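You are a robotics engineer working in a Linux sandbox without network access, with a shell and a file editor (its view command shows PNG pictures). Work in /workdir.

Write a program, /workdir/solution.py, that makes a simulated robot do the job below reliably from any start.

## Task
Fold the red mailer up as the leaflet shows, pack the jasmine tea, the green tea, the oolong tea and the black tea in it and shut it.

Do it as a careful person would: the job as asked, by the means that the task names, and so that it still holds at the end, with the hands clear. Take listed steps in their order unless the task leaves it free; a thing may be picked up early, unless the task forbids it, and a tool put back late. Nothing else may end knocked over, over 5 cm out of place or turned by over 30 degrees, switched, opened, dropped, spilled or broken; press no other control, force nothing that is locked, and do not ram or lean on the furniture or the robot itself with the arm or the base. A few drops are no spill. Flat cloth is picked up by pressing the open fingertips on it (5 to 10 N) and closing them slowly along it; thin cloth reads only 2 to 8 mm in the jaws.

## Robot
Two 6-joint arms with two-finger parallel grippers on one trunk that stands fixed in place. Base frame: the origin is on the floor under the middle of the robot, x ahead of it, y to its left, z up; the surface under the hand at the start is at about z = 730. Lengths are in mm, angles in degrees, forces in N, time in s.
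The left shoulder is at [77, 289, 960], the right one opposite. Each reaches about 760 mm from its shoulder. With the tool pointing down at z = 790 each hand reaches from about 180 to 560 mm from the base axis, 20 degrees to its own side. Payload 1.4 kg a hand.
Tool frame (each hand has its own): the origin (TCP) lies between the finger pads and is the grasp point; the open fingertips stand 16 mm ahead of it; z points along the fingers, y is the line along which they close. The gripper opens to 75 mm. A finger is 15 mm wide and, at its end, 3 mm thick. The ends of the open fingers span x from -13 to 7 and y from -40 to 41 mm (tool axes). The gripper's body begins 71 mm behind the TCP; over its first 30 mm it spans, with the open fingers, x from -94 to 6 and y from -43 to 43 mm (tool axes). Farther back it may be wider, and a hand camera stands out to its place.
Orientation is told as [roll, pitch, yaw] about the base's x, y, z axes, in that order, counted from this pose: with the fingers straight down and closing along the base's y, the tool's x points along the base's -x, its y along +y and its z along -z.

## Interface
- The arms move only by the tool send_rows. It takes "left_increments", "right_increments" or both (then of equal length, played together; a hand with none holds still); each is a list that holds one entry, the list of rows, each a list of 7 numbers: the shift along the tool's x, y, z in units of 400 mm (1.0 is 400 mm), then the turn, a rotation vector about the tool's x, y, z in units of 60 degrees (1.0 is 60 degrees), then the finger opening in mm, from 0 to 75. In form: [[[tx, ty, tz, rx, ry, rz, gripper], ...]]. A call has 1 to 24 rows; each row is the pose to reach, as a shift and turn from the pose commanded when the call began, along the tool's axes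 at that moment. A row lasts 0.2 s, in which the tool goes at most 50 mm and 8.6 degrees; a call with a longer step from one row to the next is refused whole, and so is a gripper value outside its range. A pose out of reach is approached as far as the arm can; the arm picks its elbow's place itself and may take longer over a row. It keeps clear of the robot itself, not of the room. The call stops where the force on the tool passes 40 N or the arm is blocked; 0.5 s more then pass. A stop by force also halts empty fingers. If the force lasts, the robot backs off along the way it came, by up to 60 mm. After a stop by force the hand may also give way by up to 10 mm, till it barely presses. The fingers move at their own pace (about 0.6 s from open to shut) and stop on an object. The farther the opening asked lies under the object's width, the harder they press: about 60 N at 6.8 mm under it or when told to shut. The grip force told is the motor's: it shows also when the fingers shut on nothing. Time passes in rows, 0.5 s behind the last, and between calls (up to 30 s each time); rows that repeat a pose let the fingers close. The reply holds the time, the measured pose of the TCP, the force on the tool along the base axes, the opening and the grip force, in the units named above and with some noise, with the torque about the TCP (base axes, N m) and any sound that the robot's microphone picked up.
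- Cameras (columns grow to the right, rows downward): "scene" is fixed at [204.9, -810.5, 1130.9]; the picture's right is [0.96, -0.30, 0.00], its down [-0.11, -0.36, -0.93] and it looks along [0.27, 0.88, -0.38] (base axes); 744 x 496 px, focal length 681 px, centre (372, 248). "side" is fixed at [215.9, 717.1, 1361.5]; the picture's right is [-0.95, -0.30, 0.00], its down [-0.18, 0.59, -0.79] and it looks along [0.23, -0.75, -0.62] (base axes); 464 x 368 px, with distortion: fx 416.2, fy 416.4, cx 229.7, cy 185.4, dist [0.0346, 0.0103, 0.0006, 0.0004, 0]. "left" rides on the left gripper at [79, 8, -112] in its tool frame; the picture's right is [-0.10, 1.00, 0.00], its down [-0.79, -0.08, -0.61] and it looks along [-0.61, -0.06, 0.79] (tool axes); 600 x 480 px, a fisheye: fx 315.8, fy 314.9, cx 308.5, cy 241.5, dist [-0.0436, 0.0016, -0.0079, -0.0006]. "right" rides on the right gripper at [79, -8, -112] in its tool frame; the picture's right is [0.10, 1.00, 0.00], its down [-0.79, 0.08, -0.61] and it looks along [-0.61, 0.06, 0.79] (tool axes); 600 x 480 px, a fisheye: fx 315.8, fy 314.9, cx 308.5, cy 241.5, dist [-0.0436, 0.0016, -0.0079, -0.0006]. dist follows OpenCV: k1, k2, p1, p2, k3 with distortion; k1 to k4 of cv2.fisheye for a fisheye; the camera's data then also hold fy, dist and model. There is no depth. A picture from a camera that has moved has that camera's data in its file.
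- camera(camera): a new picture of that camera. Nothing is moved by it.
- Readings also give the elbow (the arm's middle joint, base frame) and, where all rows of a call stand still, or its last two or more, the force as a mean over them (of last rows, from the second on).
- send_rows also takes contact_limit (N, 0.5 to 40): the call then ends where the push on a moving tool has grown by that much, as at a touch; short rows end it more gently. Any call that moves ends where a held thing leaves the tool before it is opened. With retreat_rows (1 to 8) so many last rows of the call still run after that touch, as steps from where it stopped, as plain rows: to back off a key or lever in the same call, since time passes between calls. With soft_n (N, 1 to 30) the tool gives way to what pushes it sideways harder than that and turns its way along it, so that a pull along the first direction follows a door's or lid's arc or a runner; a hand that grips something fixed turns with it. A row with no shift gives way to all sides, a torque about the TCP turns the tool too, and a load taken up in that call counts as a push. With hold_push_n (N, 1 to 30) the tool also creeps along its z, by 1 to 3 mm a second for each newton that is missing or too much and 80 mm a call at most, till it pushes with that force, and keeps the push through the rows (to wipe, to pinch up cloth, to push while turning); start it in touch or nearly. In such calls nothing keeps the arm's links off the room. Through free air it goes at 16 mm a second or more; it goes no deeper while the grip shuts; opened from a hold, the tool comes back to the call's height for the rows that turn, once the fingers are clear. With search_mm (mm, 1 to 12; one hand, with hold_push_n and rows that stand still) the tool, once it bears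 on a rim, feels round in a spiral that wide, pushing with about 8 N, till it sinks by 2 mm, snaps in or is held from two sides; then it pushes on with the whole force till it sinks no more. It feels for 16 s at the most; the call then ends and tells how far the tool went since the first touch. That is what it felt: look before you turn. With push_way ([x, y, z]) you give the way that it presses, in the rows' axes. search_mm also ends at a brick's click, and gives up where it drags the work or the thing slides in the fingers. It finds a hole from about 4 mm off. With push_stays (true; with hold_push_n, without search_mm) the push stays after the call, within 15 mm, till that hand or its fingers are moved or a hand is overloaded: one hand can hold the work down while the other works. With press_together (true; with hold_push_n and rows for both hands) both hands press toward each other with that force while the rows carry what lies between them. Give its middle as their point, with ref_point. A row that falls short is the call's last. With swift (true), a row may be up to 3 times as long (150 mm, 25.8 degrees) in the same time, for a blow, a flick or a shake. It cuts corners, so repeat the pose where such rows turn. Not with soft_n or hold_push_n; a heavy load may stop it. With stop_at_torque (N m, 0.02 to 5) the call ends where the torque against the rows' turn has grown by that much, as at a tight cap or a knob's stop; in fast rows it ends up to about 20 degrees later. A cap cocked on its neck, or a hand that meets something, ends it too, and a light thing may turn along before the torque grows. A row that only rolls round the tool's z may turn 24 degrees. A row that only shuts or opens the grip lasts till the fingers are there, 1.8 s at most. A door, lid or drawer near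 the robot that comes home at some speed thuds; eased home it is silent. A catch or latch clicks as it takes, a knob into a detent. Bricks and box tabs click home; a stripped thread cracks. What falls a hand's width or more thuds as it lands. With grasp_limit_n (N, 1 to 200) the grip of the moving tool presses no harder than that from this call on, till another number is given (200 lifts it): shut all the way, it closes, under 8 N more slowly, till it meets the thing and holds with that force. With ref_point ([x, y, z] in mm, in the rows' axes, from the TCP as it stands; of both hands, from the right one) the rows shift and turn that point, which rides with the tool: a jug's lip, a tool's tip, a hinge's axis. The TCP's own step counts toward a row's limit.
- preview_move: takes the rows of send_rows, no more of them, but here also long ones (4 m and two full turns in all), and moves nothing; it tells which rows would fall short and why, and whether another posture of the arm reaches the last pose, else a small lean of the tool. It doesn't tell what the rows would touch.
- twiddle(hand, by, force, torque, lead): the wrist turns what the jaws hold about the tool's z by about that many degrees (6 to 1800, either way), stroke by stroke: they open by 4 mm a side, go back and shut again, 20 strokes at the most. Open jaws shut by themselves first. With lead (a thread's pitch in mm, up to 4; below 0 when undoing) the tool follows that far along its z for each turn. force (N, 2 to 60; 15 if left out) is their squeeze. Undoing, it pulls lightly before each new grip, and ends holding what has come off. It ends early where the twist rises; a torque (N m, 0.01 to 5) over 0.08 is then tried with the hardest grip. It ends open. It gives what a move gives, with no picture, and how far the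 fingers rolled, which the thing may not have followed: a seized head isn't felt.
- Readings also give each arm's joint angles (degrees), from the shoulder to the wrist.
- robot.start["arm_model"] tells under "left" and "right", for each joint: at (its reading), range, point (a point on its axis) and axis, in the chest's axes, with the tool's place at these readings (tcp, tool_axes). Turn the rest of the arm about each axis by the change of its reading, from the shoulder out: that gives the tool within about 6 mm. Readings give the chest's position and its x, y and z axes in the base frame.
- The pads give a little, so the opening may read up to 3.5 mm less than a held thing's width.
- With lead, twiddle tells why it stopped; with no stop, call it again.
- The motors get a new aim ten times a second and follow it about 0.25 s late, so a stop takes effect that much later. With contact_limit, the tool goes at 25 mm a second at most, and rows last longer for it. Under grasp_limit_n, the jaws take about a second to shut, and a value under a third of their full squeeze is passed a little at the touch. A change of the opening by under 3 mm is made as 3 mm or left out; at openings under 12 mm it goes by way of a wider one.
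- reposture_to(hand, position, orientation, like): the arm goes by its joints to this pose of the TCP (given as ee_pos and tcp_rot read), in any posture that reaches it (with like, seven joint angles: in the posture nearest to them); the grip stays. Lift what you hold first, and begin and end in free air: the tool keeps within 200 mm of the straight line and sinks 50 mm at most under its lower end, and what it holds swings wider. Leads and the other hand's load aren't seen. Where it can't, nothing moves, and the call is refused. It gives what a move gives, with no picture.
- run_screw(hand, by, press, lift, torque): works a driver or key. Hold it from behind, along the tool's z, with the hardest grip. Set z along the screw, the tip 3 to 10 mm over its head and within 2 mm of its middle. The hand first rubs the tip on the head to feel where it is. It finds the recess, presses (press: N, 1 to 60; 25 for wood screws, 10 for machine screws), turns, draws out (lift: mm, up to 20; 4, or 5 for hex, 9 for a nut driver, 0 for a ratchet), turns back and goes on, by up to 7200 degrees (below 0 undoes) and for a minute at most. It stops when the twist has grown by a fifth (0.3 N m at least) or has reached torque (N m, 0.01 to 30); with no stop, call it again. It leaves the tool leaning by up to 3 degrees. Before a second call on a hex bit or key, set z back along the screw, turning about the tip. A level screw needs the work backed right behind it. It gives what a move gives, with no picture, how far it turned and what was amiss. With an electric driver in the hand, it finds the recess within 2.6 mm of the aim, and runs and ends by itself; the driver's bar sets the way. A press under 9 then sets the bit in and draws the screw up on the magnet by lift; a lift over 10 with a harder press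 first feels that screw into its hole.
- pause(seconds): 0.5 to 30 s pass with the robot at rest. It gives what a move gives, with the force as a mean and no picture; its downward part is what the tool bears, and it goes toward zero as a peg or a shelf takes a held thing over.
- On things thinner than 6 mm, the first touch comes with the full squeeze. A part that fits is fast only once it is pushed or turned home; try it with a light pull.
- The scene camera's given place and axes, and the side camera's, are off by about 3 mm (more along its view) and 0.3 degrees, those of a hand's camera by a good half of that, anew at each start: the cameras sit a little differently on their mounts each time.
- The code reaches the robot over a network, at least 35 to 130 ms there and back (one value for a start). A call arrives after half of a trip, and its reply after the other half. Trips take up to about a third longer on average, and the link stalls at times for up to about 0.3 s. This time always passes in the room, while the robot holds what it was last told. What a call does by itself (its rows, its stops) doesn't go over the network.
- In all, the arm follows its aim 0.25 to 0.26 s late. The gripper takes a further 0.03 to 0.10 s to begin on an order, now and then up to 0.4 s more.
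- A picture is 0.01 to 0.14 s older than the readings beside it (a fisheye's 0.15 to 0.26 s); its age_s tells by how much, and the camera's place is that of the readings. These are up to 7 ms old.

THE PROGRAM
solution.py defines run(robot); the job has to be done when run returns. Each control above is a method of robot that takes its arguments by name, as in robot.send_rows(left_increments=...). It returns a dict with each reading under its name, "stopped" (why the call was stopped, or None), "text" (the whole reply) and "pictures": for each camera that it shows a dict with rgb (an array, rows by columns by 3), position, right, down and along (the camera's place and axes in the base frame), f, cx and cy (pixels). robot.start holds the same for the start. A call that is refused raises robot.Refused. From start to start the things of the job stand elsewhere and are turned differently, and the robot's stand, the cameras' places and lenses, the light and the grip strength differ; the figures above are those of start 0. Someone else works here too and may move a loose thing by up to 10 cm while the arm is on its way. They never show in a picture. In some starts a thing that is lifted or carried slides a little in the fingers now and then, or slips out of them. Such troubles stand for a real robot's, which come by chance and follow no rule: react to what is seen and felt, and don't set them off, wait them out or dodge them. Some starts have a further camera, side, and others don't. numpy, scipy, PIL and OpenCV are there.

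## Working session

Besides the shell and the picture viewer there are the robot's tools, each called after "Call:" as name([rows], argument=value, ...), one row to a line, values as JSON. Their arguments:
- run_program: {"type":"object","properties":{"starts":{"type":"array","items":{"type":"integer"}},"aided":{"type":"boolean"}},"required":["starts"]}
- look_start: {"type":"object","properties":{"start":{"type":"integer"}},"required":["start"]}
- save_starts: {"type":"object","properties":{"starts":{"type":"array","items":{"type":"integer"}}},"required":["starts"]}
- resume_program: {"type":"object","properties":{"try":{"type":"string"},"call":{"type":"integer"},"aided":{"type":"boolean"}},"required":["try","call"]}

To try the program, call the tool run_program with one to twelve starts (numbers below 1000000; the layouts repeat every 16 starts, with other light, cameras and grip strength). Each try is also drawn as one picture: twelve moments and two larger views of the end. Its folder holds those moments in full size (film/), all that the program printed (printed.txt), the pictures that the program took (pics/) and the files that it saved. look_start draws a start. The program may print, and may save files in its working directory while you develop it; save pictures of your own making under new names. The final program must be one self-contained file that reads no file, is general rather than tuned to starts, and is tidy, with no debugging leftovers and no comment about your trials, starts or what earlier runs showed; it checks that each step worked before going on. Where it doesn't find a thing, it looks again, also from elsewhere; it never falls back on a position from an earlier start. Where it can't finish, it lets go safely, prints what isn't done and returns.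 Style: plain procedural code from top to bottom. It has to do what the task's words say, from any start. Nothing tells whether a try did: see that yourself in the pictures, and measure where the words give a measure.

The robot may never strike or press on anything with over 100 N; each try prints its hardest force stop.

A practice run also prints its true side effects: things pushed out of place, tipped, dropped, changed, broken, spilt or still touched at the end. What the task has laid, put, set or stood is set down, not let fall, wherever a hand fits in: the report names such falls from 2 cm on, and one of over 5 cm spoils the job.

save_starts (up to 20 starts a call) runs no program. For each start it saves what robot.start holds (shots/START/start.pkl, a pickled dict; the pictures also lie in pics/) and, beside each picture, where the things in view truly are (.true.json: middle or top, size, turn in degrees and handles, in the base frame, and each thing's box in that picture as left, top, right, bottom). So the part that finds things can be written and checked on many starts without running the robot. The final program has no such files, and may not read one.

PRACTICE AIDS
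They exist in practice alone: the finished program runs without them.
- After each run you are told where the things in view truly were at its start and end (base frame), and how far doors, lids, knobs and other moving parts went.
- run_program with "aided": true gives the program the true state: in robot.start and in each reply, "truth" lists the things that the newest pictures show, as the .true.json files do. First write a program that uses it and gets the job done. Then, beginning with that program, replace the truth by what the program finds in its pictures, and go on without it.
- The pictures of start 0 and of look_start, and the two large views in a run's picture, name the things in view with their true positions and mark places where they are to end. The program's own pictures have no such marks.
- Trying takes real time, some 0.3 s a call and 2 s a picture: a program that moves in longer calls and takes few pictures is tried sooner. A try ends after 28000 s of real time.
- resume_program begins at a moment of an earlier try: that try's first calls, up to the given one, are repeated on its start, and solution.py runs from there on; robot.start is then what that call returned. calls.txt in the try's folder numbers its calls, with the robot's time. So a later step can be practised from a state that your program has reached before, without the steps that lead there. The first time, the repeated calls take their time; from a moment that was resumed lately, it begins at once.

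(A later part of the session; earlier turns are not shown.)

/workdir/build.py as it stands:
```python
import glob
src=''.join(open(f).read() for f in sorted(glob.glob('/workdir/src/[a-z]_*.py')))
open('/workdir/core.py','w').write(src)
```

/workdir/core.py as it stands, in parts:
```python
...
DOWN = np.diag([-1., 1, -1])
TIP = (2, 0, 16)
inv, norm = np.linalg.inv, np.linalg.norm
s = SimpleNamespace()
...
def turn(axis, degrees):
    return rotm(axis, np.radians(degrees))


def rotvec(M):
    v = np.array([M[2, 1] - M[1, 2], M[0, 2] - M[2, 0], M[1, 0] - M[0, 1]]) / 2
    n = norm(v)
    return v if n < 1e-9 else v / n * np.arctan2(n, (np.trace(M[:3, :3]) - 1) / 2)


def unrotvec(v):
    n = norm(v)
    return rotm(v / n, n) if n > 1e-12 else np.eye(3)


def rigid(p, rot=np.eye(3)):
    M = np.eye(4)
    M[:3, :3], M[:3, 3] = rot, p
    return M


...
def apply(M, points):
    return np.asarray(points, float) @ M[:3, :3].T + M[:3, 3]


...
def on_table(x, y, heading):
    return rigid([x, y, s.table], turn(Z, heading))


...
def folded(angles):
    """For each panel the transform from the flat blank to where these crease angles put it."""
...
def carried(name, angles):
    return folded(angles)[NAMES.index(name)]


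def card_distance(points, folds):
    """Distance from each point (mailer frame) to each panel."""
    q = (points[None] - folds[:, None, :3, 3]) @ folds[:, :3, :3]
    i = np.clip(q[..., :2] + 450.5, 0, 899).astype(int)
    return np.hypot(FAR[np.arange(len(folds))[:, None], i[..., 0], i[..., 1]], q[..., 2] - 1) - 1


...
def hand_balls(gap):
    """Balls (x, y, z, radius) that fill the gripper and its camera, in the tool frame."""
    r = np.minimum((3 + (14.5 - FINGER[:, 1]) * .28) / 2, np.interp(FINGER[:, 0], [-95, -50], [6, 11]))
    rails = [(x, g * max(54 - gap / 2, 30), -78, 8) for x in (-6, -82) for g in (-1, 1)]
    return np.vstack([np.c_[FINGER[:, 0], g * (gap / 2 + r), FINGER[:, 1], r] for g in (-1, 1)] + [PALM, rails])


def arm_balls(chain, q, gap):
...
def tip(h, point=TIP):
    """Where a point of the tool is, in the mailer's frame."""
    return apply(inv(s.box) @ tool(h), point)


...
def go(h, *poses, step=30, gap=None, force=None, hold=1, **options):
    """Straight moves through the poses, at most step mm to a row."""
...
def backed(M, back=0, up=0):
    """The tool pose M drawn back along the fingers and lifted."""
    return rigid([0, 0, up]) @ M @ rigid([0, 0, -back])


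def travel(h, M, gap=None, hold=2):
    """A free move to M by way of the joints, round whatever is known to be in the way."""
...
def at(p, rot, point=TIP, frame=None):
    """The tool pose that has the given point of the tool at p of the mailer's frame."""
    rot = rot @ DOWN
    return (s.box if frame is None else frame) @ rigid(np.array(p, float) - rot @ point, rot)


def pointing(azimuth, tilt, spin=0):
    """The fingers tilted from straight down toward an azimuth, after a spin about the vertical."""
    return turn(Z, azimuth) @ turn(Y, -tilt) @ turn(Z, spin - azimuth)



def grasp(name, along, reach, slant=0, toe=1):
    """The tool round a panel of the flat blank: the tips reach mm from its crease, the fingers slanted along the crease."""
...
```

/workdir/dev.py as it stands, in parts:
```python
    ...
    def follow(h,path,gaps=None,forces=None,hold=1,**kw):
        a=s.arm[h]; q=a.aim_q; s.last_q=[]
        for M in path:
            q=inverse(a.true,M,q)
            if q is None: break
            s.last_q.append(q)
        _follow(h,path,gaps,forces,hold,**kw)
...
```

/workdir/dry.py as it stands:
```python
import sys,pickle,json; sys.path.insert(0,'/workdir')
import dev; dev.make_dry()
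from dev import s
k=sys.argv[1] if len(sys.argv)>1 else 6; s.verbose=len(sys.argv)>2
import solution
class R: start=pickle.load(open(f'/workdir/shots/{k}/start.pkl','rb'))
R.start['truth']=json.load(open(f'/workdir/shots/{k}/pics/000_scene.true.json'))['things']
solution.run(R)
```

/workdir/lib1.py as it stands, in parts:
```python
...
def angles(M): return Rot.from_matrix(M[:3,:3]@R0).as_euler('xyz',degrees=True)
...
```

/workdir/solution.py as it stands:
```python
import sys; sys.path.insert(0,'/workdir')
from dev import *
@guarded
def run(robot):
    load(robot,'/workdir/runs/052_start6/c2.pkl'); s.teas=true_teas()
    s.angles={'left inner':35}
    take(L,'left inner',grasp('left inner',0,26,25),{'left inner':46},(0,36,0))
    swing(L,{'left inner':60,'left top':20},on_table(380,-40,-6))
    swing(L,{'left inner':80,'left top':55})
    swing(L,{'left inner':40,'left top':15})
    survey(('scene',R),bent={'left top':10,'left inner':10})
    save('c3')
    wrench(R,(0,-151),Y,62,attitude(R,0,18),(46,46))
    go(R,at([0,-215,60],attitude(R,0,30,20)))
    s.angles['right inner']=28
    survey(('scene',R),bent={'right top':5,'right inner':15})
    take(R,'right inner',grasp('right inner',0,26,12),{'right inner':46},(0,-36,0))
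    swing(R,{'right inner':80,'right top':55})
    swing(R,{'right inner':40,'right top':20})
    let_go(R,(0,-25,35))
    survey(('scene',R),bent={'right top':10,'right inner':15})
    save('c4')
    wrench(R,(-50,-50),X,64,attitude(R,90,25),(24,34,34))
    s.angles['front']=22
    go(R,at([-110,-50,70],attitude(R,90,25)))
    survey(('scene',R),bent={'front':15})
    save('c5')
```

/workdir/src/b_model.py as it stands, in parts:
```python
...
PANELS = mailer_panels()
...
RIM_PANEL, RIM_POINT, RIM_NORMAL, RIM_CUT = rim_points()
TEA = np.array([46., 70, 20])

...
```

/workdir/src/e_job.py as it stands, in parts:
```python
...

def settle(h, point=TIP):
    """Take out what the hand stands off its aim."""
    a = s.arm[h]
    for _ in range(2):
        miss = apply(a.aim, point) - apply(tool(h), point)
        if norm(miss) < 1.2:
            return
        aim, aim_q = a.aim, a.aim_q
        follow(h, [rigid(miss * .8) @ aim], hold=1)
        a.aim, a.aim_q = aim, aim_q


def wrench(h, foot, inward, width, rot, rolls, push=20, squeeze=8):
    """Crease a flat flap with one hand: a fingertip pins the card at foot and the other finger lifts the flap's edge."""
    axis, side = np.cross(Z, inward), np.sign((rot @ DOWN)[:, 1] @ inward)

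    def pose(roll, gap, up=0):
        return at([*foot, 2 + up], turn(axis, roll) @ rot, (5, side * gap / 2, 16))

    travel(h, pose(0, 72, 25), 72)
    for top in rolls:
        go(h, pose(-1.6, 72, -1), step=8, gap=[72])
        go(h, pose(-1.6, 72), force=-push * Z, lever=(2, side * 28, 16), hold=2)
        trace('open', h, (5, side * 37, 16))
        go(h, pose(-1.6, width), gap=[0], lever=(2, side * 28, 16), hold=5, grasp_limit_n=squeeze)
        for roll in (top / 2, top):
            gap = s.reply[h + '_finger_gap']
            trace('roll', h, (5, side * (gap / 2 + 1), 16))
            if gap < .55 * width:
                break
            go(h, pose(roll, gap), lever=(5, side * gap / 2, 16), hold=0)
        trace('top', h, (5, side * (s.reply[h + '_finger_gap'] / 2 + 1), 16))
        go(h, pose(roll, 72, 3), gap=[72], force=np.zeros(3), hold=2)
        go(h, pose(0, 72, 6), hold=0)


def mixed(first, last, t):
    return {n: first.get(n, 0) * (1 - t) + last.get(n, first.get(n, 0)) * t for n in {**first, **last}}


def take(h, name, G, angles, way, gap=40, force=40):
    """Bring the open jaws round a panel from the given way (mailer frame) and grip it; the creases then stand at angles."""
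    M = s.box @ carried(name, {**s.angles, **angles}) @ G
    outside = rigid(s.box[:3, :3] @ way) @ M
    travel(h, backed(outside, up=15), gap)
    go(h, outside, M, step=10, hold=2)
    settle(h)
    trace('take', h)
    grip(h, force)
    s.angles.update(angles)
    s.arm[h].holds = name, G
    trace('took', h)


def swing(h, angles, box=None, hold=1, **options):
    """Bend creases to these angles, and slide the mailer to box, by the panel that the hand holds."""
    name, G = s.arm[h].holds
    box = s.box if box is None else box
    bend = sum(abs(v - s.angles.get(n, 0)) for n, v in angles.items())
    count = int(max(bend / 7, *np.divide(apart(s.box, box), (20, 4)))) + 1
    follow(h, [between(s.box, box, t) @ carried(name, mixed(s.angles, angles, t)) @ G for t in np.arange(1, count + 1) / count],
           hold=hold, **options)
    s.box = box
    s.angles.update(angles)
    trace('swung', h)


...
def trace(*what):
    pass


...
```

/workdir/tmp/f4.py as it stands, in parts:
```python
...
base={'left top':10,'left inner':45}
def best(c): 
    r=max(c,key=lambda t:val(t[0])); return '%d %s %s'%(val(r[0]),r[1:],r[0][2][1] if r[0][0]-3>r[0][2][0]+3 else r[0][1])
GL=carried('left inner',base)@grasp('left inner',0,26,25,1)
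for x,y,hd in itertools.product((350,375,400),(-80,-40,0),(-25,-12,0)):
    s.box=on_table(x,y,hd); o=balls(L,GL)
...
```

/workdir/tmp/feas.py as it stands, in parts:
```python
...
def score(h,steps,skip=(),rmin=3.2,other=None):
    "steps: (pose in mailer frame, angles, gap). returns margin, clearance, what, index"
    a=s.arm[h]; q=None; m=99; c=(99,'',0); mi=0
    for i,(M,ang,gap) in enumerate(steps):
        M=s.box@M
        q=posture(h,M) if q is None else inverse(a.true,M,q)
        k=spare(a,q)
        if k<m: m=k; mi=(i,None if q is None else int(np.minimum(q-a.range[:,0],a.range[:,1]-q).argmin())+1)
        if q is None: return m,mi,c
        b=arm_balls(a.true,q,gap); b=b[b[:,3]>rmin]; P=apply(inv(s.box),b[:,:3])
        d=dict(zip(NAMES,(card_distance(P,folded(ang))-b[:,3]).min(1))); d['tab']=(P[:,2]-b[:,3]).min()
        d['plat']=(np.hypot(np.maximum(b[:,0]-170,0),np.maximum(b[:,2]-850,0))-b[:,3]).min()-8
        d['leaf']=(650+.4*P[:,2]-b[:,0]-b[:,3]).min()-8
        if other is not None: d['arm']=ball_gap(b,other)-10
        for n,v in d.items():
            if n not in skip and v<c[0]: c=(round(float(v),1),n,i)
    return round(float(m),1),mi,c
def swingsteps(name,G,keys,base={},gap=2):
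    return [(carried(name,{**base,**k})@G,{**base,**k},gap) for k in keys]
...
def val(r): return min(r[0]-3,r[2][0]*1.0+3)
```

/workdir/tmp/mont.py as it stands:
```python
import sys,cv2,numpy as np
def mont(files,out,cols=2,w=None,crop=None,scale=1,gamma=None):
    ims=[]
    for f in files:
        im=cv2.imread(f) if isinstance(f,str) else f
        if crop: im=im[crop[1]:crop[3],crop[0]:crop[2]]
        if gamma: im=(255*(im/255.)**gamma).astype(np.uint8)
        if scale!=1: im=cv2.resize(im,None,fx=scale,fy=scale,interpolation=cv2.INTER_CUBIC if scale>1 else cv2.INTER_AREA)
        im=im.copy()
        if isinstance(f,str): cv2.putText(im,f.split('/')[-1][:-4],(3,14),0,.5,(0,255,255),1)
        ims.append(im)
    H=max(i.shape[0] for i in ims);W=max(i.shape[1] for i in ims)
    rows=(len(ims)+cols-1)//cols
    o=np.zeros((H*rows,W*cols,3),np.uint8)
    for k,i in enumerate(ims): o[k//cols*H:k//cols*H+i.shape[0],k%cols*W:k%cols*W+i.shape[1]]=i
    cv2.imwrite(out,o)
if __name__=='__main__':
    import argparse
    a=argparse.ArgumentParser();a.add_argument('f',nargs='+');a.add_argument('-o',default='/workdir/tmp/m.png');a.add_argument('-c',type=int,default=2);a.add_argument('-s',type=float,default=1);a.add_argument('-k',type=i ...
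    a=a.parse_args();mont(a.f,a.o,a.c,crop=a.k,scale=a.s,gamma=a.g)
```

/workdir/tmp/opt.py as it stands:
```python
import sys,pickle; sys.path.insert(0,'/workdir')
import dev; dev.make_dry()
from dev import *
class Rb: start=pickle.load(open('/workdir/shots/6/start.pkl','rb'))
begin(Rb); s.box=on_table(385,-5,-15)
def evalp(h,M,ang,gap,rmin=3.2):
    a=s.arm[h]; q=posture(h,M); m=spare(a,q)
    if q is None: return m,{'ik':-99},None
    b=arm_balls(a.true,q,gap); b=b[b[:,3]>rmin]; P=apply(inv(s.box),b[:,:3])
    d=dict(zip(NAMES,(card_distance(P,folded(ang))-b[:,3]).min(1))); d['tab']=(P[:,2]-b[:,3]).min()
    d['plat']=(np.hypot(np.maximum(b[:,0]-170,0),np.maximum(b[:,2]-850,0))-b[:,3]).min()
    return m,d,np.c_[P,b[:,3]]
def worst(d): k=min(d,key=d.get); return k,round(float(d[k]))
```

Call:
resume_program(try="052_start6", call=58, aided=true)

```text
start 6: the program ran to its end; ended at 99 s after 5 calls; force stops 1, the hardest at 46 N; side effects: none; picture: runs/053_start6/film.png
truly, at the start (base frame, mm): red mailer middle [377.0, -31.0, 731.0], turned -88.0 degrees; jasmine tea middle [469.0, 258.0, 740.0], turned -90.0 degrees; red mailer inside top [381.0, -31.0, 732.0], turned -88.0 degrees; green tea middle [577.0, -320.0, 740.0], turned -141.0 degrees; oolong tea middle [625.0, 261.0, 740.0], turned 128.0 degrees; black tea middle [279.0, -320.0, 740.0], turned -158.0 degrees; red mailer right outer wall middle [381.0, -153.0, 731.0], turned to -0.0 degrees (shut 90.0, open 0.0); red mailer right wall top middle [382.0, -185.0, 731.0], turned to 0.0 degrees (shut 90.0, open 0.0); red mailer right front ear middle [296.0, -148.0, 731.0], turned to -0.0 degrees (shut 90.0, open 0.0); red mailer right inner wall middle [383.0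, -216.0, 731.0], turned to 0.0 degrees (shut 90.0, open 0.0); red mailer left front ear middle [289.0, 80.0, 731.0], turned to -0.0 degrees (shut 90.0, open 0.0); red mailer right back ear middle [464.0, -142.0, 731.0], turned to 0.0 degrees (shut 90.0, open 0.0); red mailer front wall middle [291.0, -34.0, 731.0], turned to 0.0 degrees (shut 90.0, open 0.0); red mailer left outer wall middle [373.0, 90.0, 731.0], turned to -0.0 degrees (shut 90.0, open 0.0); red mailer left wall top middle [371.0, 122.0, 731.0], turned to 0.0 degrees (shut 90.0, open 0.0); red mailer back wall middle [462.0, -28.0, 731.0], turned to -0.0 degrees (shut 90.0, open 0.0)
truly, at the end (base frame, mm): red mailer middle [378.0, -26.0, 731.0], turned -87.0 degrees; jasmine tea middle [469.0, 258.0, 740.0], turned -90.0 degrees; red mailer inside top [382.0, -26.0, 733.0], turned -87.0 degrees; green tea middle [577.0, -320.0, 740.0], turned -141.0 degrees; oolong tea middle [625.0, 261.0, 740.0], turned 128.0 degrees; black tea middle [279.0, -320.0, 740.0], turned -158.0 degrees; red mailer left inner wall middle [370.0, 154.0, 748.0], turned to 34.9 degrees (shut 90.0, open 0.0); red mailer left wall top middle [371.0, 127.0, 731.0], turned to 0.9 degrees (shut 90.0, open 0.0); red mailer left outer wall middle [372.0, 95.0, 731.0], turned to -0.0 degrees (shut 90.0, open 0.0); red mailer left front ear middle [289.0, 84.0, 731.0], turned to 0.0 degrees (shut 90.0, open 0.0); red mailer left back ear middle [457.0, 92.0, 731.0], turned to 0.0 degrees (shut 90.0, open 0.0); red mailer left lid wing middle [544.0, 85.0, 731.0], turned to 0.0 degrees (shut 90.0, open 0.0); red mailer front wall middle [293.0, -30.0, 731.0], turned to 0.0 degrees (shut 90.0, open 0.0); red mailer back wall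 middle [463.0, -22.0, 731.0], turned to -0.0 degrees (shut 90.0, open 0.0); red mailer right inner wall middle [386.0, -211.0, 731.0], turned to 0.0 degrees (shut 90.0, open 0.0); red mailer lid middle [547.0, -18.0, 731.0], turned to 0.0 degrees (shut 90.0, open 0.0)
truly, parts that move: red mailer right outer wall turns from 90 (shut) to 0 (open) degrees: -0 at the start, -0 to -0 on the way, -0 at the end; red mailer right wall top turns from 90 (shut) to 0 (open) degrees: 0 at the start, 0 to 0 on the way, 0 at the end; red mailer right front ear turns from 90 (shut) to 0 (open) degrees: -0 at the start, -0 to -0 on the way, -0 at the end; red mailer right inner wall turns from 90 (shut) to 0 (open) degrees: 0 at the start, 0 to 0 on the way, 0 at the end; red mailer left front ear turns from 90 (shut) to 0 (open) degrees: -0 at the start, -0 to -0 on the way, 0 at the end; red mailer right back ear turns from 90 (shut) to 0 (open) degrees: 0 at the start, 0 to 0 on the way, 0 at the end; red mailer front wall turns from 90 (shut) to 0 (open) degrees: 0 at the start, 0 to 0 on the way, 0 at the end; red mailer left outer wall turns from 90 (shut) to 0 (open) degrees: -0 at the start, -0.1 to 0.9 on the way, -0 at the end
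  ! 60 stops so far: 1, the hardest at 46 N
  ! 60 stopped in row 7 (left hand): the force on the tool passed its limit at 46 N (the readings are from after the stop); the commanded pose is now the measured one
ERR the move ended early: stopped in row 7 (left hand): the force on the tool passed its limit at 46 N (the readings are from after the stop); the commanded pose is now the measured one [('run', 7), ('take', 825), ('go', 432), ('follow', 421), ('send', 386)]
end T 378 -26 3  li=35
```

```bash
cd /workdir && ls runs/053_start6/pics; cat runs/053_start6/calls.txt | tail -6 | cut -c1-300; python tmp/mont.py runs/053_start6/pics/*_left.png runs/053_start6/pics/*_scene.png -c 2
```

```text
076_left.json
076_left.png
079_left.json
079_left.png
080_right.json
080_right.png
081_scene.json
081_scene.png
58 95.0 s camera
59 97.2 s send_rows
60 99.0 s send_rows
61 99.0 s camera
62 99.1 s camera
63 99.1 s camera
```

View /workdir/tmp/m.png

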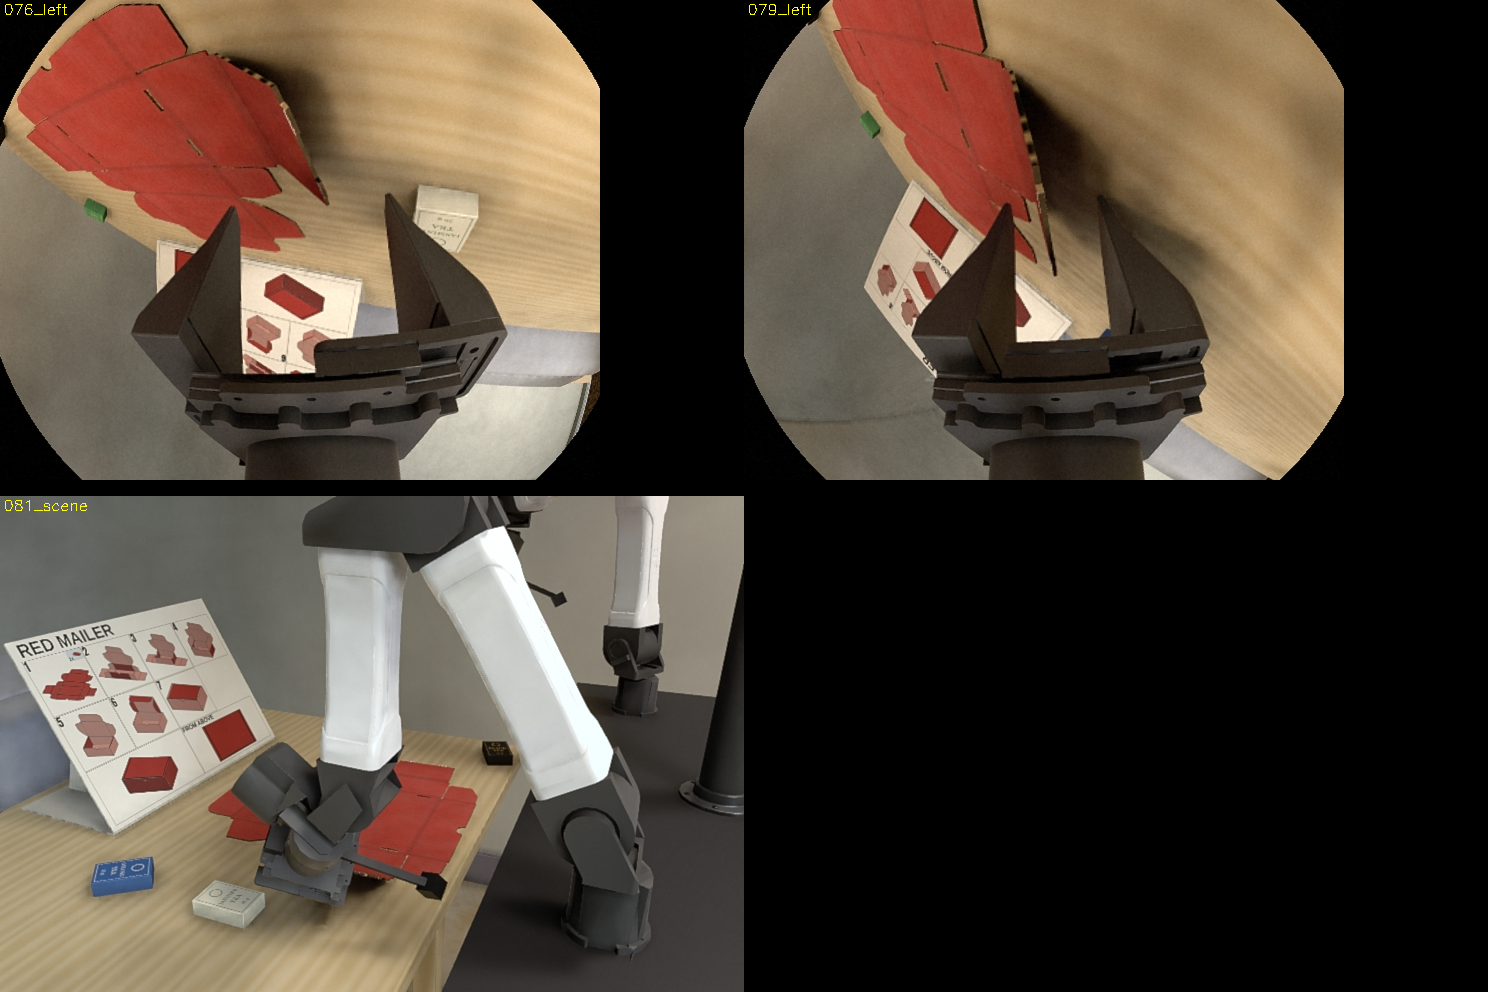

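```bash
cd /workdir && python - <<'E'
t=open('src/e_job.py').read()
a=t.index('def take('); b=t.index('def swing(')
t=t[:a]+'''def clear_of_table(M, gap, height=8):
    """The tool pose M, lifted so far that the open hand keeps that height above the table."""
    balls = hand_balls(gap)
    return backed(M, up=max(0, s.table + height - (apply(M, balls[:, :3])[:, 2] - balls[:, 3]).min()))


def take(h, name, G, angles, way, gap=36, force=40):
    """Bring the open jaws round a panel from the given way (mailer frame) and grip it; the creases then stand at angles."""
    M = s.box @ carried(name, {**s.angles, **angles}) @ G
    inside = clear_of_table(M, gap)
    outside = rigid(s.box[:3, :3] @ way) @ inside
    travel(h, backed(outside, up=15), gap)
    go(h, backed(outside, up=3), inside, step=10, hold=2)
    trace('take', h)
    go(h, inside, gap=[0], hold=1, grasp_limit_n=force)
    go(h, M, hold=1)
    s.angles.update(angles)
    s.arm[h].holds = name, G
    trace('took', h)


'''+t[b:]
open('src/e_job.py','w').write(t)
E
python build.py; sed -i 's/0,26,25/0,27,25/; s/0,26,12/0,27,12/; s/:46}/:48}/' solution.py; python dry.py 6 | grep -v mailer
```

```text
(no output)
```

Call:
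resume_program(try="052_start6", call=58, aided=true)

```text
start 6: the program ran to its end; ended at 194 s after 62 calls; force stops 0; side effects: present left inner is still touched; picture: runs/054_start6/film.png
truly, at the start (base frame, mm): red mailer middle [377.0, -31.0, 731.0], turned -88.0 degrees; jasmine tea middle [469.0, 258.0, 740.0], turned -90.0 degrees; red mailer inside top [381.0, -31.0, 732.0], turned -88.0 degrees; green tea middle [577.0, -320.0, 740.0], turned -141.0 degrees; oolong tea middle [625.0, 261.0, 740.0], turned 128.0 degrees; black tea middle [279.0, -320.0, 740.0], turned -158.0 degrees; red mailer right outer wall middle [381.0, -153.0, 731.0], turned to -0.0 degrees (shut 90.0, open 0.0); red mailer right wall top middle [382.0, -185.0, 731.0], turned to 0.0 degrees (shut 90.0, open 0.0); red mailer right front ear middle [296.0, -148.0, 731.0], turned to -0.0 degrees (shut 90.0, open 0.0); red mailer right inner wall middle [383.0, -216.0, 731.0], turned to 0.0 degrees (shut 90.0, open 0.0); red mailer left front ear middle [289.0, 80.0, 731.0], turned to -0.0 degrees (shut 90.0, open 0.0); red mailer right back ear middle [464.0, -142.0, 731.0], turned to 0.0 degrees (shut 90.0, open 0.0); red mailer front wall middle [291.0, -34.0, 731.0], turned to 0.0 degrees (shut 90.0, open 0.0); red mailer left outer wall middle [373.0, 90.0, 731.0], turned to -0.0 degrees (shut 90.0, open 0.0); red mailer left wall top middle [371.0, 122.0, 731.0], turned to 0.0 degrees (shut 90.0, open 0.0); red mailer back wall middle [462.0, -28.0, 731.0], turned to -0.0 degrees (shut 90.0, open 0.0)
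truly, at the end (base frame, mm): red mailer middle [378.0, -42.0, 731.0], turned -96.0 degrees; jasmine tea middle [469.0, 258.0, 740.0], turned -90.0 degrees; red mailer inside top [382.0, -42.0, 733.0], turned -96.0 degrees; green tea middle [577.0, -320.0, 740.0], turned -141.0 degrees; oolong tea middle [625.0, 261.0, 740.0], turned 128.0 degrees; black tea middle [279.0, -320.0, 740.0], turned -158.0 degrees; red mailer left inner wall middle [395.0, 131.0, 754.0], turned to 53.7 degrees (shut 90.0, open 0.0); red mailer left wall top middle [393.0, 111.0, 731.0], turned to -0.5 degrees (shut 90.0, open 0.0); red mailer left outer wall middle [390.0, 79.0, 731.0], turned to 0.0 degrees (shut 90.0, open 0.0); red mailer right front ear middle [285.0, -147.0, 743.0], turned to 0.1 degrees (shut 90.0, open 0.0); red mailer front wall middle [295.0, -33.0, 743.0], turned to 24.6 degrees (shut 90.0, open 0.0); red mailer left front ear middle [308.0, 80.0, 743.0], turned to 0.2 degrees (shut 90.0, open 0.0); red mailer left back ear middle [473.0, 63.0, 731.0], turned to 0.1 degrees (shut 90.0, open 0.0); red mailer right outer wall middle [365.0, -163.0, 731.0], turned to 0.4 degrees (shut 90.0, open 0.0); red mailer right wall top middle [362.0, -195.0, 732.0], turned to 0.9 degrees (shut 90.0, open 0.0); red mailer right inner wall middle [360.0, -212.0, 757.0], turned to 58.3 degrees (shut 90.0, open 0.0)
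truly, parts that move: red mailer right outer wall turns from 90 (shut) to 0 (open) degrees: -0 at the start, -0.1 to 5.2 on the way, 0.4 at the end; red mailer right wall top turns from 90 (shut) to 0 (open) degrees: 0 at the start, -0.8 to 9.9 on the way, 0.9 at the end; red mailer right front ear turns from 90 (shut) to 0 (open) degrees: -0 at the start, -0 to 0.1 on the way, 0.1 at the end; red mailer right inner wall turns from 90 (shut) to 0 (open) degrees: 0 at the start, 0 to 120.7 on the way, 58.3 at the end; red mailer left front ear turns from 90 (shut) to 0 (open) degrees: -0 at the start, -0 to 0.2 on the way, 0.2 at the end; red mailer right back ear turns from 90 (shut) to 0 (open) degrees: 0 at the start, 0 to 0.1 on the way, 0.1 at the end; red mailer front wall turns from 90 (shut) to 0 (open) degrees: 0 at the start, 0 to 56.6 on the way, 24.6 at the end; red mailer left outer wall turns from 90 (shut) to 0 (open) degrees: -0 at the start, -0.1 to 1.5 on the way, 0 at the end
r [  -5.5 -152.5    0.8] g 57.4 6.7 F [-2.2, -2.1, 23.0]  T 383 -38 -5  rt=5 ri=22 front~1 li=55
top r [  -6.4 -155.1   -0.1] g 52.6 11.6 F [-2.4, -3.1, 21.5]  T 383 -38 -5  ri=50 front~1 li=55
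open r [  -5.6 -152.2   -0.3] g 71.7 0.0 F [0.8, 0.8, 22.6]  T 382 -38 -5  ri=18 front~1 li=55
roll r [  -3.5 -153.8    0.1] g 58.0 12.2 F [-2.7, -2.3, 23.9]  T 382 -39 -5  ri=19 front~1 li=54
roll r [  -2.5 -155.9    0.7] g 51.2 6.1 F [-2.5, -2.4, 22.0]  T 382 -39 -5  ri=46 front~1 li=54
top r [  -2.4 -154.3   -0.6] g 50.1 6.2 F [-1.7, -3.8, 21.2]  T 382 -39 -5  ri=70 front~1 li=54
survey [386.1 -38. ] -5.3 q 0.98 n 285 {'right top': '0+-3', 'right inner': '34+-4'}  T 382 -39 -5  ri=34 front~1 li=55
take r [  -1.7 -174.1   20. ] g 35.0 0.1 F [1.0, -1.5, -2.2]  T 382 -39 -5  ri=34 front~1 li=54
took r [  -2.3 -174.    21.4] g 1.7 34.6 F [-1.9, 0.6, -0.2]  T 382 -40 -5  ro=2 rt=4 ri=42 front~1 li=54
swung r [  -1.6 -139.1   23.5] g 1.7 35.2 F [-3.5, -6.0, 1.4]  T 383 -40 -5  ro=5 rt=10 ri=121 front~1 li=54
swung r [  -2.2 -170.9   24.5] g 1.7 34.9 F [0.9, 1.4, 3.0]  T 381 -42 -5  ro=1 ri=58 front~1 li=53
survey [384.6 -41.3] -5.2 q 0.90 n 275 {'right top': '10+-4', 'right inner': '50+-4'}  T 381 -42 -5  ri=58 front~1 li=53
CHECKPOINT c4 call 95
open r [-56.9 -58.1  -3.1] g 70.6 0.1 F [-1.9, 0.0, 25.7]  T 381 -41 -5  ri=58 front=1 li=53
roll r [-56.4 -56.1  -1.6] g 60.5 10.1 F [-4.5, -0.6, 23.4]  T 380 -41 -6  ri=58 front=1 li=53
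roll r [-52.7 -54.5   0.4] g 60.2 7.3 F [-3.6, -1.1, 23.2]  T 380 -41 -6  ri=58 front=16 li=53
top r [-61.9 -53.    0.7] g 19.3 0.0 F [0.2, 0.4, 16.1]  T 377 -42 -6  ri=58 front=5 li=53
open r [-54.2 -54.5  -1. ] g 72.2 0.1 F [-0.1, 0.3, 22.9]  T 377 -42 -6  ri=58 front=6 li=54
roll r [-57.  -53.6  -1.1] g 63.0 13.4 F [-2.6, 0.1, 23.9]  T 377 -42 -6  ri=58 front=8 li=54
roll r [-55.8 -51.8   0.3] g 58.8 8.8 F [-3.2, -0.3, 22.6]  T 377 -42 -6  ri=58 front=28 li=54
top r [-58.2 -51.7   0.4] g 53.8 21.7 F [-4.7, 0.9, 20.6]  T 377 -42 -6  ri=58 front=45 li=54
open r [-55.2 -56.5  -1.5] g 71.4 0.0 F [-0.4, -1.5, 24.2]  T 378 -42 -6  ri=58 front=18 li=54
roll r [-55.3 -55.2  -1.2] g 62.4 11.0 F [-3.2, -0.5, 23.5]  T 377 -42 -6  ri=58 front=18 li=54
roll r [-54.1 -53.4   0.4] g 58.2 7.4 F [-2.9, -1.1, 22.5]  T 377 -42 -6  ri=58 front=39 li=54
top r [-55.1 -53.3  -0.1] g 54.0 5.3 F [-4.1, 0.5, 21.7]  T 378 -42 -6  ri=58 front=57 li=54
survey [382.4 -41.1] -5.9 q 0.98 n 202 {'front': '25+-1'}  T 378 -42 -6  ri=58 front=25 li=54
CHECKPOINT c5 call 120
```

```bash
cd /workdir && python - <<'E'
t=open('src/e_job.py').read()
a=t.index('def settle('); b=t.index('def wrench(')
t=t[:a]+t[b:]
a=t.index('def wrench('); b=t.index('def mixed(')
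t=t[:a]+'''def wrench(h, foot, inward, width, rot, rolls, push=20, squeeze=8):
    """Crease a flat flap with one hand: a fingertip pins the card at foot and the other finger lifts the flap's edge."""
    axis, side = np.cross(Z, inward), np.sign((rot @ DOWN)[:, 1] @ inward)
    foot, shift = np.array([*foot, 2.]), np.zeros(3)

    def pose(roll, gap, up=0):
        return at(foot + shift + Z * up, turn(axis, roll) @ rot, (5, side * gap / 2, 16))

    travel(h, pose(0, 72, 25), 72)
    for top in rolls:
        for _ in range(3):
            go(h, pose(-1.6, 72, -1), step=8, gap=[72])
            go(h, pose(-1.6, 72), force=-push * Z, lever=(2, side * 28, 16), hold=2)
            miss = (tip(h, (5, side * 36, 16)) - foot) * [1, 1, 0]
            shift -= miss * .8
            trace('open', h, (5, side * 36, 16))
            if abs(miss @ inward) < 3 and norm(miss) < 9:
                break
            go(h, pose(0, 72, 6), force=[np.zeros(3)])
        shift += miss * .8
        go(h, pose(-1.6, width), gap=[0], lever=(2, side * 28, 16), hold=5, grasp_limit_n=squeeze)
        for roll in (top / 2, top):
            gap = s.reply[h + '_finger_gap']
            if gap < .55 * width:
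                break
            go(h, pose(roll, gap), lever=(5, side * gap / 2, 16), hold=0)
        trace('top', h, (5, side * (s.reply[h + '_finger_gap'] / 2 + 1), 16))
        go(h, pose(roll, 72, 3), gap=[72], force=np.zeros(3), hold=2)
        shift -= miss * .8
        go(h, pose(0, 72, 6), hold=0)


def sprung(most):
    """Where a crease comes to rest after it has been bent that far."""
    return max(0, .58 * (most - 15))


def arc(name, along, radius, keys, point=TIP):
    """Tool poses that lead a point of the tool along a panel's outer face as it turns; keys are (angle, attitude)."""
    _, p, d, _ = PANELS[name]
    spot = np.array([*p, -1.]) + np.array([*d, 0]) * radius + np.abs([d[1], d[0], 0]) * along
    poses, forces = [], []
    for (a, A), (b, B) in zip(keys, keys[1:]):
        count = int(max(abs(b - a) / 11, np.degrees(norm(rotvec(A.T @ B))) / 6)) + 1
        for t in np.arange(len(poses) > 0, count + 1) / count:
            angle = a + (b - a) * t
            C = carried(name, {**s.angles, name: angle})
            spring = max(0, angle - max(s.angles.get(name, 0), sprung(max(k for k, _ in keys) if b < a else angle)))
            poses.append(at(apply(C, spot), A @ unrotvec(rotvec(A.T @ B) * t), point))
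            forces.append(s.box[:3, :3] @ C[:3, 2] * CREASE[name.split()[-1]] * spring / radius)
    return poses, forces


def overfold(h, name, along, radius, keys, point=TIP):
    """Push a panel over with a fingertip, far enough for its crease to stay upright, and let it come back."""
    poses, forces = arc(name, along, radius, keys, point)
    top = int(np.argmax(norm(forces, axis=1))) + 1
    follow(h, poses[:top], forces=forces[:top], lever=point, hold=1)
    trace('over', h, point)
    follow(h, poses[top:], forces=forces[top:], lever=point, hold=0)
    s.angles[name] = sprung(max(k for k, _ in keys))


'''+t[b:]
open('src/e_job.py','w').write(t)
t=open('src/b_model.py').read()
t=t.replace("TEA = np","CREASE = dict(front=1.6, back=1.6, lid=1.5, tuck=1.4, ear=.47, wing=.9, outer=1)  # N mm to the degree\nTEA = np")
open('src/b_model.py','w').write(t)
E
python build.py
cat > tmp/f5.py <<'E'
from feas import *
base={'left inner':54,'right inner':58,'front':87,'right wing':20}
GL=carried('left inner',base)@grasp('left inner',0,27,25,1)
I=np.eye(4)
def one(h,name,along,r,ang,rot,b,o,gap=0,point=TIP,skip=()):
    _,p,d,_=PANELS[name]; spot=np.array([*p,-1.])+np.array([*d,0])*r+np.abs([d[1],d[0],0])*along
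    A={**b,name:ang}
    return score(h,[(at(apply(carried(name,A),spot),rot,point,I),A,gap)],skip,other=o,rmin=5)
def search(h,name,along,r,angs,b,o,azs=range(-180,180,20),tilts=(0,15,30,45,55),spins=range(-120,121,30),top=3):
    for ang in angs:
        res=[]
        for az,ti,sp in itertools.product(azs,tilts,spins):
            if ti==0 and az!=azs[0]: continue
            k=one(h,name,along,r,ang,pointing(az,ti,sp),b,o); res.append((round(val(k)),az,ti,sp,k[0],k[2][:2]))
        print(name,ang,sorted(res,reverse=True)[:top],flush=True)
if __name__=='__main__':
  for pose in ((378,-55,-24),(378,-55,-8)):
    s.box=on_table(*pose); o=balls(L,GL); print(pose)
    search(R,'back',-64,46,(40,60,90,120,148),base,o,azs=range(40,181,20),spins=range(-60,91,30))
E
cd tmp; time python f5.py
```

```text
(378, -55, -24)
back 40 [(21, 40, 30, 90, 49.9, (17.6, 'lid')), (20, 40, 45, 90, 34.8, (17.2, 'right inner')), (20, 40, 30, 60, 52.2, (17.2, 'back'))]
back 60 [(17, 40, 45, 90, 33.2, (13.6, 'right wing')), (14, 40, 30, 90, 48.5, (11.4, 'lid')), (12, 40, 45, 60, 34.5, (8.8, 'right inner'))]
back 90 [(14, 140, 45, 0, 24.2, (10.5, 'lid')), (13, 140, 55, 90, 16.3, (10.4, 'lid')), (13, 140, 45, 30, 23.0, (9.7, 'lid'))]
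back 120 [(23, 140, 45, 30, 29.7, (19.8, 'back')), (22, 160, 30, -30, 26.8, (18.9, 'lid')), (22, 140, 45, 60, 30.3, (19.2, 'lid'))]
back 148 [(28, 180, 15, 0, 34.1, (24.7, 'back')), (27, 180, 15, 30, 32.2, (23.9, 'back')), (27, 180, 15, -30, 36.9, (23.9, 'back'))]
(378, -55, -8)
back 40 [(21, 40, 30, 90, 55.1, (17.6, 'back')), (20, 40, 45, 90, 39.3, (17.2, 'right inner')), (20, 40, 30, 60, 59.4, (17.2, 'back'))]
back 60 [(17, 40, 45, 90, 36.9, (13.6, 'right wing')), (14, 40, 30, 90, 52.9, (11.5, 'lid')), (12, 40, 45, 60, 40.1, (8.8, 'right inner'))]
back 90 [(9, 140, 30, 0, 13.9, (5.9, 'lid')), (9, 120, 55, 30, 15.6, (5.6, 'lid')), (9, 120, 55, 0, 15.6, (6.2, 'back'))]
back 120 [(19, 140, 30, 60, 21.7, (16.2, 'lid')), (19, 140, 30, -30, 23.8, (15.9, 'lid')), (18, 180, 15, -30, 22.4, (14.7, 'lid'))]
back 148 [(27, 160, 15, 0, 30.6, (24.0, 'back')), (26, 180, 15, -60, 31.2, (23.4, 'lid')), (26, 160, 15, 90, 32.8, (22.9, 'lid'))]
real	0m5.279s
user	0m4.980s
sys	0m0.217s
```

```bash
cd /workdir/tmp && cat > f6.py <<'E'
from feas import *
base={'left inner':54,'right inner':31,'front':87}
GL=carried('left inner',base)@grasp('left inner',0,27,15,1)
for x,y,hd in itertools.product((375,405),(-60,0,50),(-40,-25,-10)):
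    s.box=on_table(x,y,hd); o=balls(L,GL)
    if o is None: continue
    res=[]
    for sl,toe,a in itertools.product((-15,-25,-35,-45,-55),(1,-1),(100,)):
        G=grasp('right back ear',a,26,sl,toe)
        ok=[]
        for w in range(25,151,10):
            k=max((val(score(R,swingsteps('right back ear',G,[{'back':w,'right back ear':e}],base),('right back ear','right inner'),other=o)),e) for e in (0,12))
            if k[0]>5: ok.append(w)
        if ok: res.append((len(ok),ok[0],ok[-1],sl,toe))
    print(x,y,hd,'L',score(L,[(GL,base,2)],('left inner','tab'))[0],sorted(res,reverse=True)[:4],flush=True)
E
python f6.py
```

```text
375 -60 -40 L 27.1 [(3, 65, 85, -25, 1), (2, 35, 45, -15, 1)]
375 -60 -25 L 50.5 [(5, 65, 105, -25, 1), (2, 55, 65, -45, -1), (2, 45, 55, -55, -1), (2, 35, 45, -15, 1)]
375 -60 -10 L 54.3 [(10, 45, 135, -55, -1), (10, 35, 125, -45, -1), (6, 65, 115, -25, 1), (2, 35, 45, -15, 1)]
375 0 -40 L 24.2 [(3, 65, 85, -25, 1)]
375 0 -25 L 49.6 [(5, 65, 105, -25, 1), (2, 35, 45, -15, 1)]
375 0 -10 L 51.6 [(8, 55, 125, -45, -1), (6, 65, 115, -25, 1), (5, 55, 135, -55, -1), (2, 35, 45, -15, 1)]
375 50 -40 L 19.9 [(3, 65, 85, -25, 1)]
375 50 -25 L 45.6 [(5, 65, 105, -25, 1), (2, 35, 45, -15, 1)]
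375 50 -10 L 50.1 [(6, 65, 115, -25, 1), (2, 35, 45, -15, 1), (1, 45, 45, -55, -1)]
405 -60 -25 L 50.4 [(6, 65, 115, -25, 1), (2, 45, 55, -55, -1), (2, 35, 45, -15, 1), (1, 55, 55, -45, -1)]
405 -60 -10 L 54.0 [(8, 65, 135, -55, -1), (8, 55, 125, -45, -1), (6, 65, 115, -25, 1), (2, 35, 45, -15, 1)]
405 0 -25 L 45.6 [(5, 65, 105, -25, 1), (2, 35, 45, -15, 1)]
405 0 -10 L 51.5 [(8, 55, 135, -55, -1), (8, 55, 125, -45, -1), (6, 65, 115, -25, 1), (2, 35, 45, -15, 1)]
405 50 -25 L 39.7 [(5, 65, 105, -25, 1), (2, 35, 45, -15, 1)]
405 50 -10 L 50.1 [(6, 65, 115, -25, 1), (2, 35, 45, -15, 1)]
```

```bash
cd /workdir/tmp && cat > f6.py <<'E'
from feas import *
base={'left inner':54,'right inner':31,'front':87}
GL=carried('left inner',base)@grasp('left inner',0,27,15,1)
for x,y,hd in itertools.product((360,390),(-90,-40),(-15,-5,5,15)):
    s.box=on_table(x,y,hd); o=balls(L,GL)
    if o is None: continue
    res=[]
    for sl,toe,a in itertools.product((-40,-48,-56,-64),(-1,),(92,)):
        G=grasp('right back ear',a,26,sl,toe)
        ok=[];why={}
        for w in range(25,156,10):
            k=max(((score(R,swingsteps('right back ear',G,[{'back':w,'right back ear':e}],base),('right back ear','right inner'),other=o),e) for e in (0,12)),key=lambda t:val(t[0]))
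            why[w]=k[0][1][1] if k[0][0]-3<k[0][2][0]+3 else k[0][2][1]
            if val(k[0])>5: ok.append(w)
        if ok: res.append((len(ok),ok[0],ok[-1],sl,why.get(ok[0]-10),why.get(ok[-1]+10)))
    print(x,y,hd,'L',score(L,[(GL,base,2)],('left inner','tab'))[0],sorted(res,key=lambda t:-t[0])[:3],flush=True)
E
python f6.py
```

```text
360 -90 -15 L 54.2 [(10, 35, 125, -48, 4, 'plat'), (9, 45, 125, -56, 4, 4), (3, 55, 75, -40, 'tab', 'tab')]
360 -90 -5 L 48.8 [(9, 45, 125, -48, 4, 'tab'), (9, 55, 135, -56, 4, 'tab'), (3, 55, 75, -40, 'tab', 'tab')]
360 -90 5 L 35.2 [(9, 55, 135, -56, 4, 'tab'), (8, 55, 125, -48, 4, 'tab'), (3, 55, 75, -40, 4, 'tab')]
360 -90 15 L 24.2 [(8, 65, 135, -56, 4, 'tab'), (7, 65, 125, -48, 4, 'tab'), (2, 65, 75, -40, 4, 'tab')]
360 -40 -15 L 52.0 [(9, 45, 125, -56, 6, 4), (8, 55, 125, -48, 6, 'plat')]
360 -40 -5 L 46.9 [(10, 45, 135, -56, 4, 'plat'), (9, 45, 125, -48, 4, 'tab'), (3, 55, 75, -40, 'tab', 'tab')]
360 -40 5 L 32.7 [(9, 55, 135, -56, 4, 'tab'), (8, 55, 125, -48, 4, 'tab'), (3, 55, 75, -40, 'tab', 'tab')]
360 -40 15 L 20.4 [(8, 65, 135, -56, 4, 'tab'), (7, 65, 125, -48, 4, 'tab'), (2, 65, 75, -40, 4, 'tab')]
390 -90 -15 L 53.8 [(10, 45, 135, -56, 4, 'plat'), (9, 45, 125, -48, 4, 'tab')]
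390 -90 -5 L 56.9 [(9, 55, 135, -56, 4, 'tab'), (8, 55, 125, -48, 4, 'tab'), (3, 55, 75, -40, 'tab', 'tab')]
390 -90 5 L 42.5 [(8, 65, 135, -56, 4, 'tab'), (7, 65, 125, -48, 4, 'tab'), (3, 55, 75, -40, 4, 'tab')]
390 -90 15 L 30.9 [(7, 75, 135, -56, 4, 'tab'), (6, 75, 125, -48, 4, 'tab'), (1, 75, 75, -40, 4, 'tab')]
390 -40 -15 L 51.8 [(9, 45, 125, -56, 6, 4), (8, 55, 125, -48, 6, 'tab')]
390 -40 -5 L 54.9 [(9, 45, 125, -48, 4, 'tab'), (9, 55, 135, -56, 4, 'tab'), (1, 55, 55, -40, 'tab', 6)]
390 -40 5 L 40.2 [(8, 55, 125, -48, 4, 'tab'), (8, 65, 135, -56, 4, 'tab'), (3, 55, 75, -40, 4, 'tab')]
390 -40 15 L 27.4 [(7, 65, 125, -48, None, 'tab'), (7, 75, 135, -56, 4, 'tab'), (2, 65, 75, -40, 4, 'tab')]
```

```bash
cd /workdir/tmp && python - <<'E'
t=open('feas.py').read()
t=t.replace("b=arm_balls(a.true,q,gap); b=b[b[:,3]>rmin]; P=apply(inv(s.box),b[:,:3])\n        d=dict(zip(NAMES,(card_distance(P,folded(ang))-b[:,3]).min(1)));",
"b=arm_balls(a.true,q,gap); fing=(np.arange(len(b))<42)[b[:,3]>rmin]; b=b[b[:,3]>rmin]; P=apply(inv(s.box),b[:,:3])\n        D=card_distance(P,folded(ang))-b[:,3]; D[np.ix_([n in skip for n in NAMES],fing)]=99\n        d=dict(zip(NAMES,D.min(1)));")
t=t.replace("if n not in skip and v<c[0]","if (n!='tab' or n not in skip) and v<c[0]")
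t+='''
def best(c): 
    r=max(c,key=lambda t:val(t[0])); return '%d %s %s'%(val(r[0]),r[1:],r[0][2][1:] if r[0][0]-3>r[0][2][0]+3 else r[0][1])
'''
open('feas.py','w').write(t)
E
cat > f7.py <<'E'
from feas import *
base={'left inner':54,'right inner':55,'front':87}
GL=carried('left inner',base)@grasp('left inner',0,27,15,1)
sk=('right wing','lid','tuck')
for x,y,hd in itertools.product((370,400,425),(-70,-20,30),(-25,-15,-5)):
    s.box=on_table(x,y,hd); o=balls(L,GL)
    if o is None: continue
    print(x,y,hd,'L',score(L,[(GL,base,2)],('left inner','tab'))[0],end=' | ')
    print('c1',best([(score(R,swingsteps('right wing',grasp('right wing',178,26,sl),[{'right wing':48}]+[{'right wing':e+(48-e)*max(0,1-w/70),'back':w} for w in (30,55,80)],base),sk,other=o),sl,e) for sl in (-22,-15,-8,0,8) for e in (5,15)]),end=' | ')
    for top in (128,142):
      print('c2',top,best([(score(R,swingsteps('right wing',grasp('right wing',a,22,sl),[{'right wing':e,'back':w} for w,e in ((80,10),(110,3),(top,0))],base),sk,other=o),sl,a) for sl in (-30,-40,-50,-60) for a in (175,190)]),end=' | ')
    print(flush=True)
E
python f7.py
```

```text
370 -70 -25 L 50.8 | c1 17 (-15, 5) (3, 5) | c2 128 9 (-60, 190) (2, 3) | c2 142 -9 (-50, 175) ('plat', 2) | 
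370 -70 -15 L 53.2 | c1 16 (-8, 15) (3, 5) | c2 128 6 (-60, 190) (2, 3) | c2 142 -4 (-60, 175) (2, 3) | 
370 -70 -5 L 50.4 | c1 5 (0, 15) (3, 5) | c2 128 7 (-60, 175) (2, 3) | c2 142 -7 (-60, 175) (2, 3) | 
370 -20 -25 L 49.8 | c1 21 (-22, 5) ('tab', 0) | c2 128 19 (-60, 190) (2, 3) | c2 142 -9 (-50, 175) ('plat', 2) | 
370 -20 -15 L 51.2 | c1 18 (-8, 15) (3, 4) | c2 128 14 (-60, 190) (2, 3) | c2 142 4 (-60, 175) ('plat', 2) | 
370 -20 -5 L 49.5 | c1 2 (0, 5) (3, 5) | c2 128 12 (-60, 190) (2, 3) | c2 142 0 (-60, 175) (2, 3) | 
370 30 -25 L 49.1 | c1 21 (-22, 5) ('tab', 0) | c2 128 23 (-60, 190) ('tuck', 2) | c2 142 -9 (-50, 175) ('plat', 2) | 
370 30 -15 L 49.9 | c1 24 (-15, 5) (0, 4) | c2 128 23 (-60, 190) ('tuck', 2) | c2 142 4 (-60, 175) ('plat', 2) | 
370 30 -5 L 51.0 | c1 1 (0, 5) (3, 4) | c2 128 20 (-60, 190) (2, 3) | c2 142 9 (-60, 175) ('tuck', 2) | 
400 -70 -25 L 50.6 | c1 21 (-15, 15) (3, 3) | c2 128 13 (-60, 190) (2, 3) | c2 142 5 (-60, 175) (2, 3) | 
400 -70 -15 L 52.9 | c1 17 (-8, 15) (3, 5) | c2 128 11 (-60, 190) (2, 3) | c2 142 0 (-60, 175) (2, 3) | 
400 -70 -5 L 56.5 | c1 -36 (8, 15) (3, 4) | c2 128 12 (-60, 190) (2, 3) | c2 142 -1 (-30, 175) (2, 4) | 
400 -20 -25 L 48.7 | c1 26 (-15, 5) (3, 5) | c2 128 22 (-60, 190) (2, 3) | c2 142 9 (-60, 175) ('tuck', 2) | 
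400 -20 -15 L 51.1 | c1 23 (-8, 15) (3, 4) | c2 128 18 (-60, 190) (2, 3) | c2 142 9 (-60, 175) (2, 3) | 
400 -20 -5 L 53.7 | c1 4 (0, 15) ('leaf', 0) | c2 128 17 (-60, 190) (2, 3) | c2 142 5 (-60, 175) (2, 3) | 
400 30 -25 L 43.2 | c1 26 (-15, 5) (3, 3) | c2 128 23 (-60, 190) ('tuck', 2) | c2 142 13 (-50, 175) ('plat', 2) | 
400 30 -15 L 50.0 | c1 21 (-8, 5) (3, 5) | c2 128 23 (-60, 190) ('tuck', 2) | c2 142 19 (-60, 190) (2, 3) | 
400 30 -5 L 51.5 | c1 4 (0, 5) ('leaf', 0) | c2 128 23 (-60, 190) ('tuck', 2) | c2 142 12 (-60, 190) (2, 3) | 
425 -70 -25 L 46.5 | c1 18 (-8, 15) (3, 4) | c2 128 17 (-60, 190) (2, 3) | c2 142 8 (-60, 175) (2, 3) | 
425 -70 -15 L 52.6 | c1 4 (0, 5) (3, 5) | c2 128 15 (-60, 190) (2, 3) | c2 142 3 (-60, 175) (2, 3) | 
425 -70 -5 L 56.2 | c1 -29 (8, 15) (3, 4) | c2 128 18 (-30, 175) (2, 3) | c2 142 6 (-30, 175) (2, 4) | 
425 -20 -25 L 42.7 | c1 24 (-15, 5) ('leaf', 0) | c2 128 23 (-60, 190) ('tuck', 2) | c2 142 19 (-60, 190) (2, 3) | 
425 -20 -15 L 51.1 | c1 1 (0, 5) (3, 4) | c2 128 22 (-60, 190) (2, 3) | c2 142 11 (-60, 190) (2, 3) | 
425 -20 -5 L 53.6 | c1 -21 (8, 15) (3, 4) | c2 128 22 (-60, 190) (2, 3) | c2 142 9 (-60, 175) ('tuck', 2) | 
425 30 -25 L 37.5 | c1 24 (-15, 5) ('leaf', 0) | c2 128 25 (-50, 190) (2, 3) | c2 142 23 (-60, 190) ('tuck', 2) | 
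425 30 -15 L 50.0 | c1 0 (0, 5) (3, 4) | c2 128 23 (-60, 190) ('tuck', 2) | c2 142 21 (-60, 190) (2, 3) | 
425 30 -5 L 51.5 | c1 -16 (8, 15) (3, 4) | c2 128 23 (-50, 175) ('tuck', 2) | c2 142 16 (-60, 190) (2, 3) | 
```

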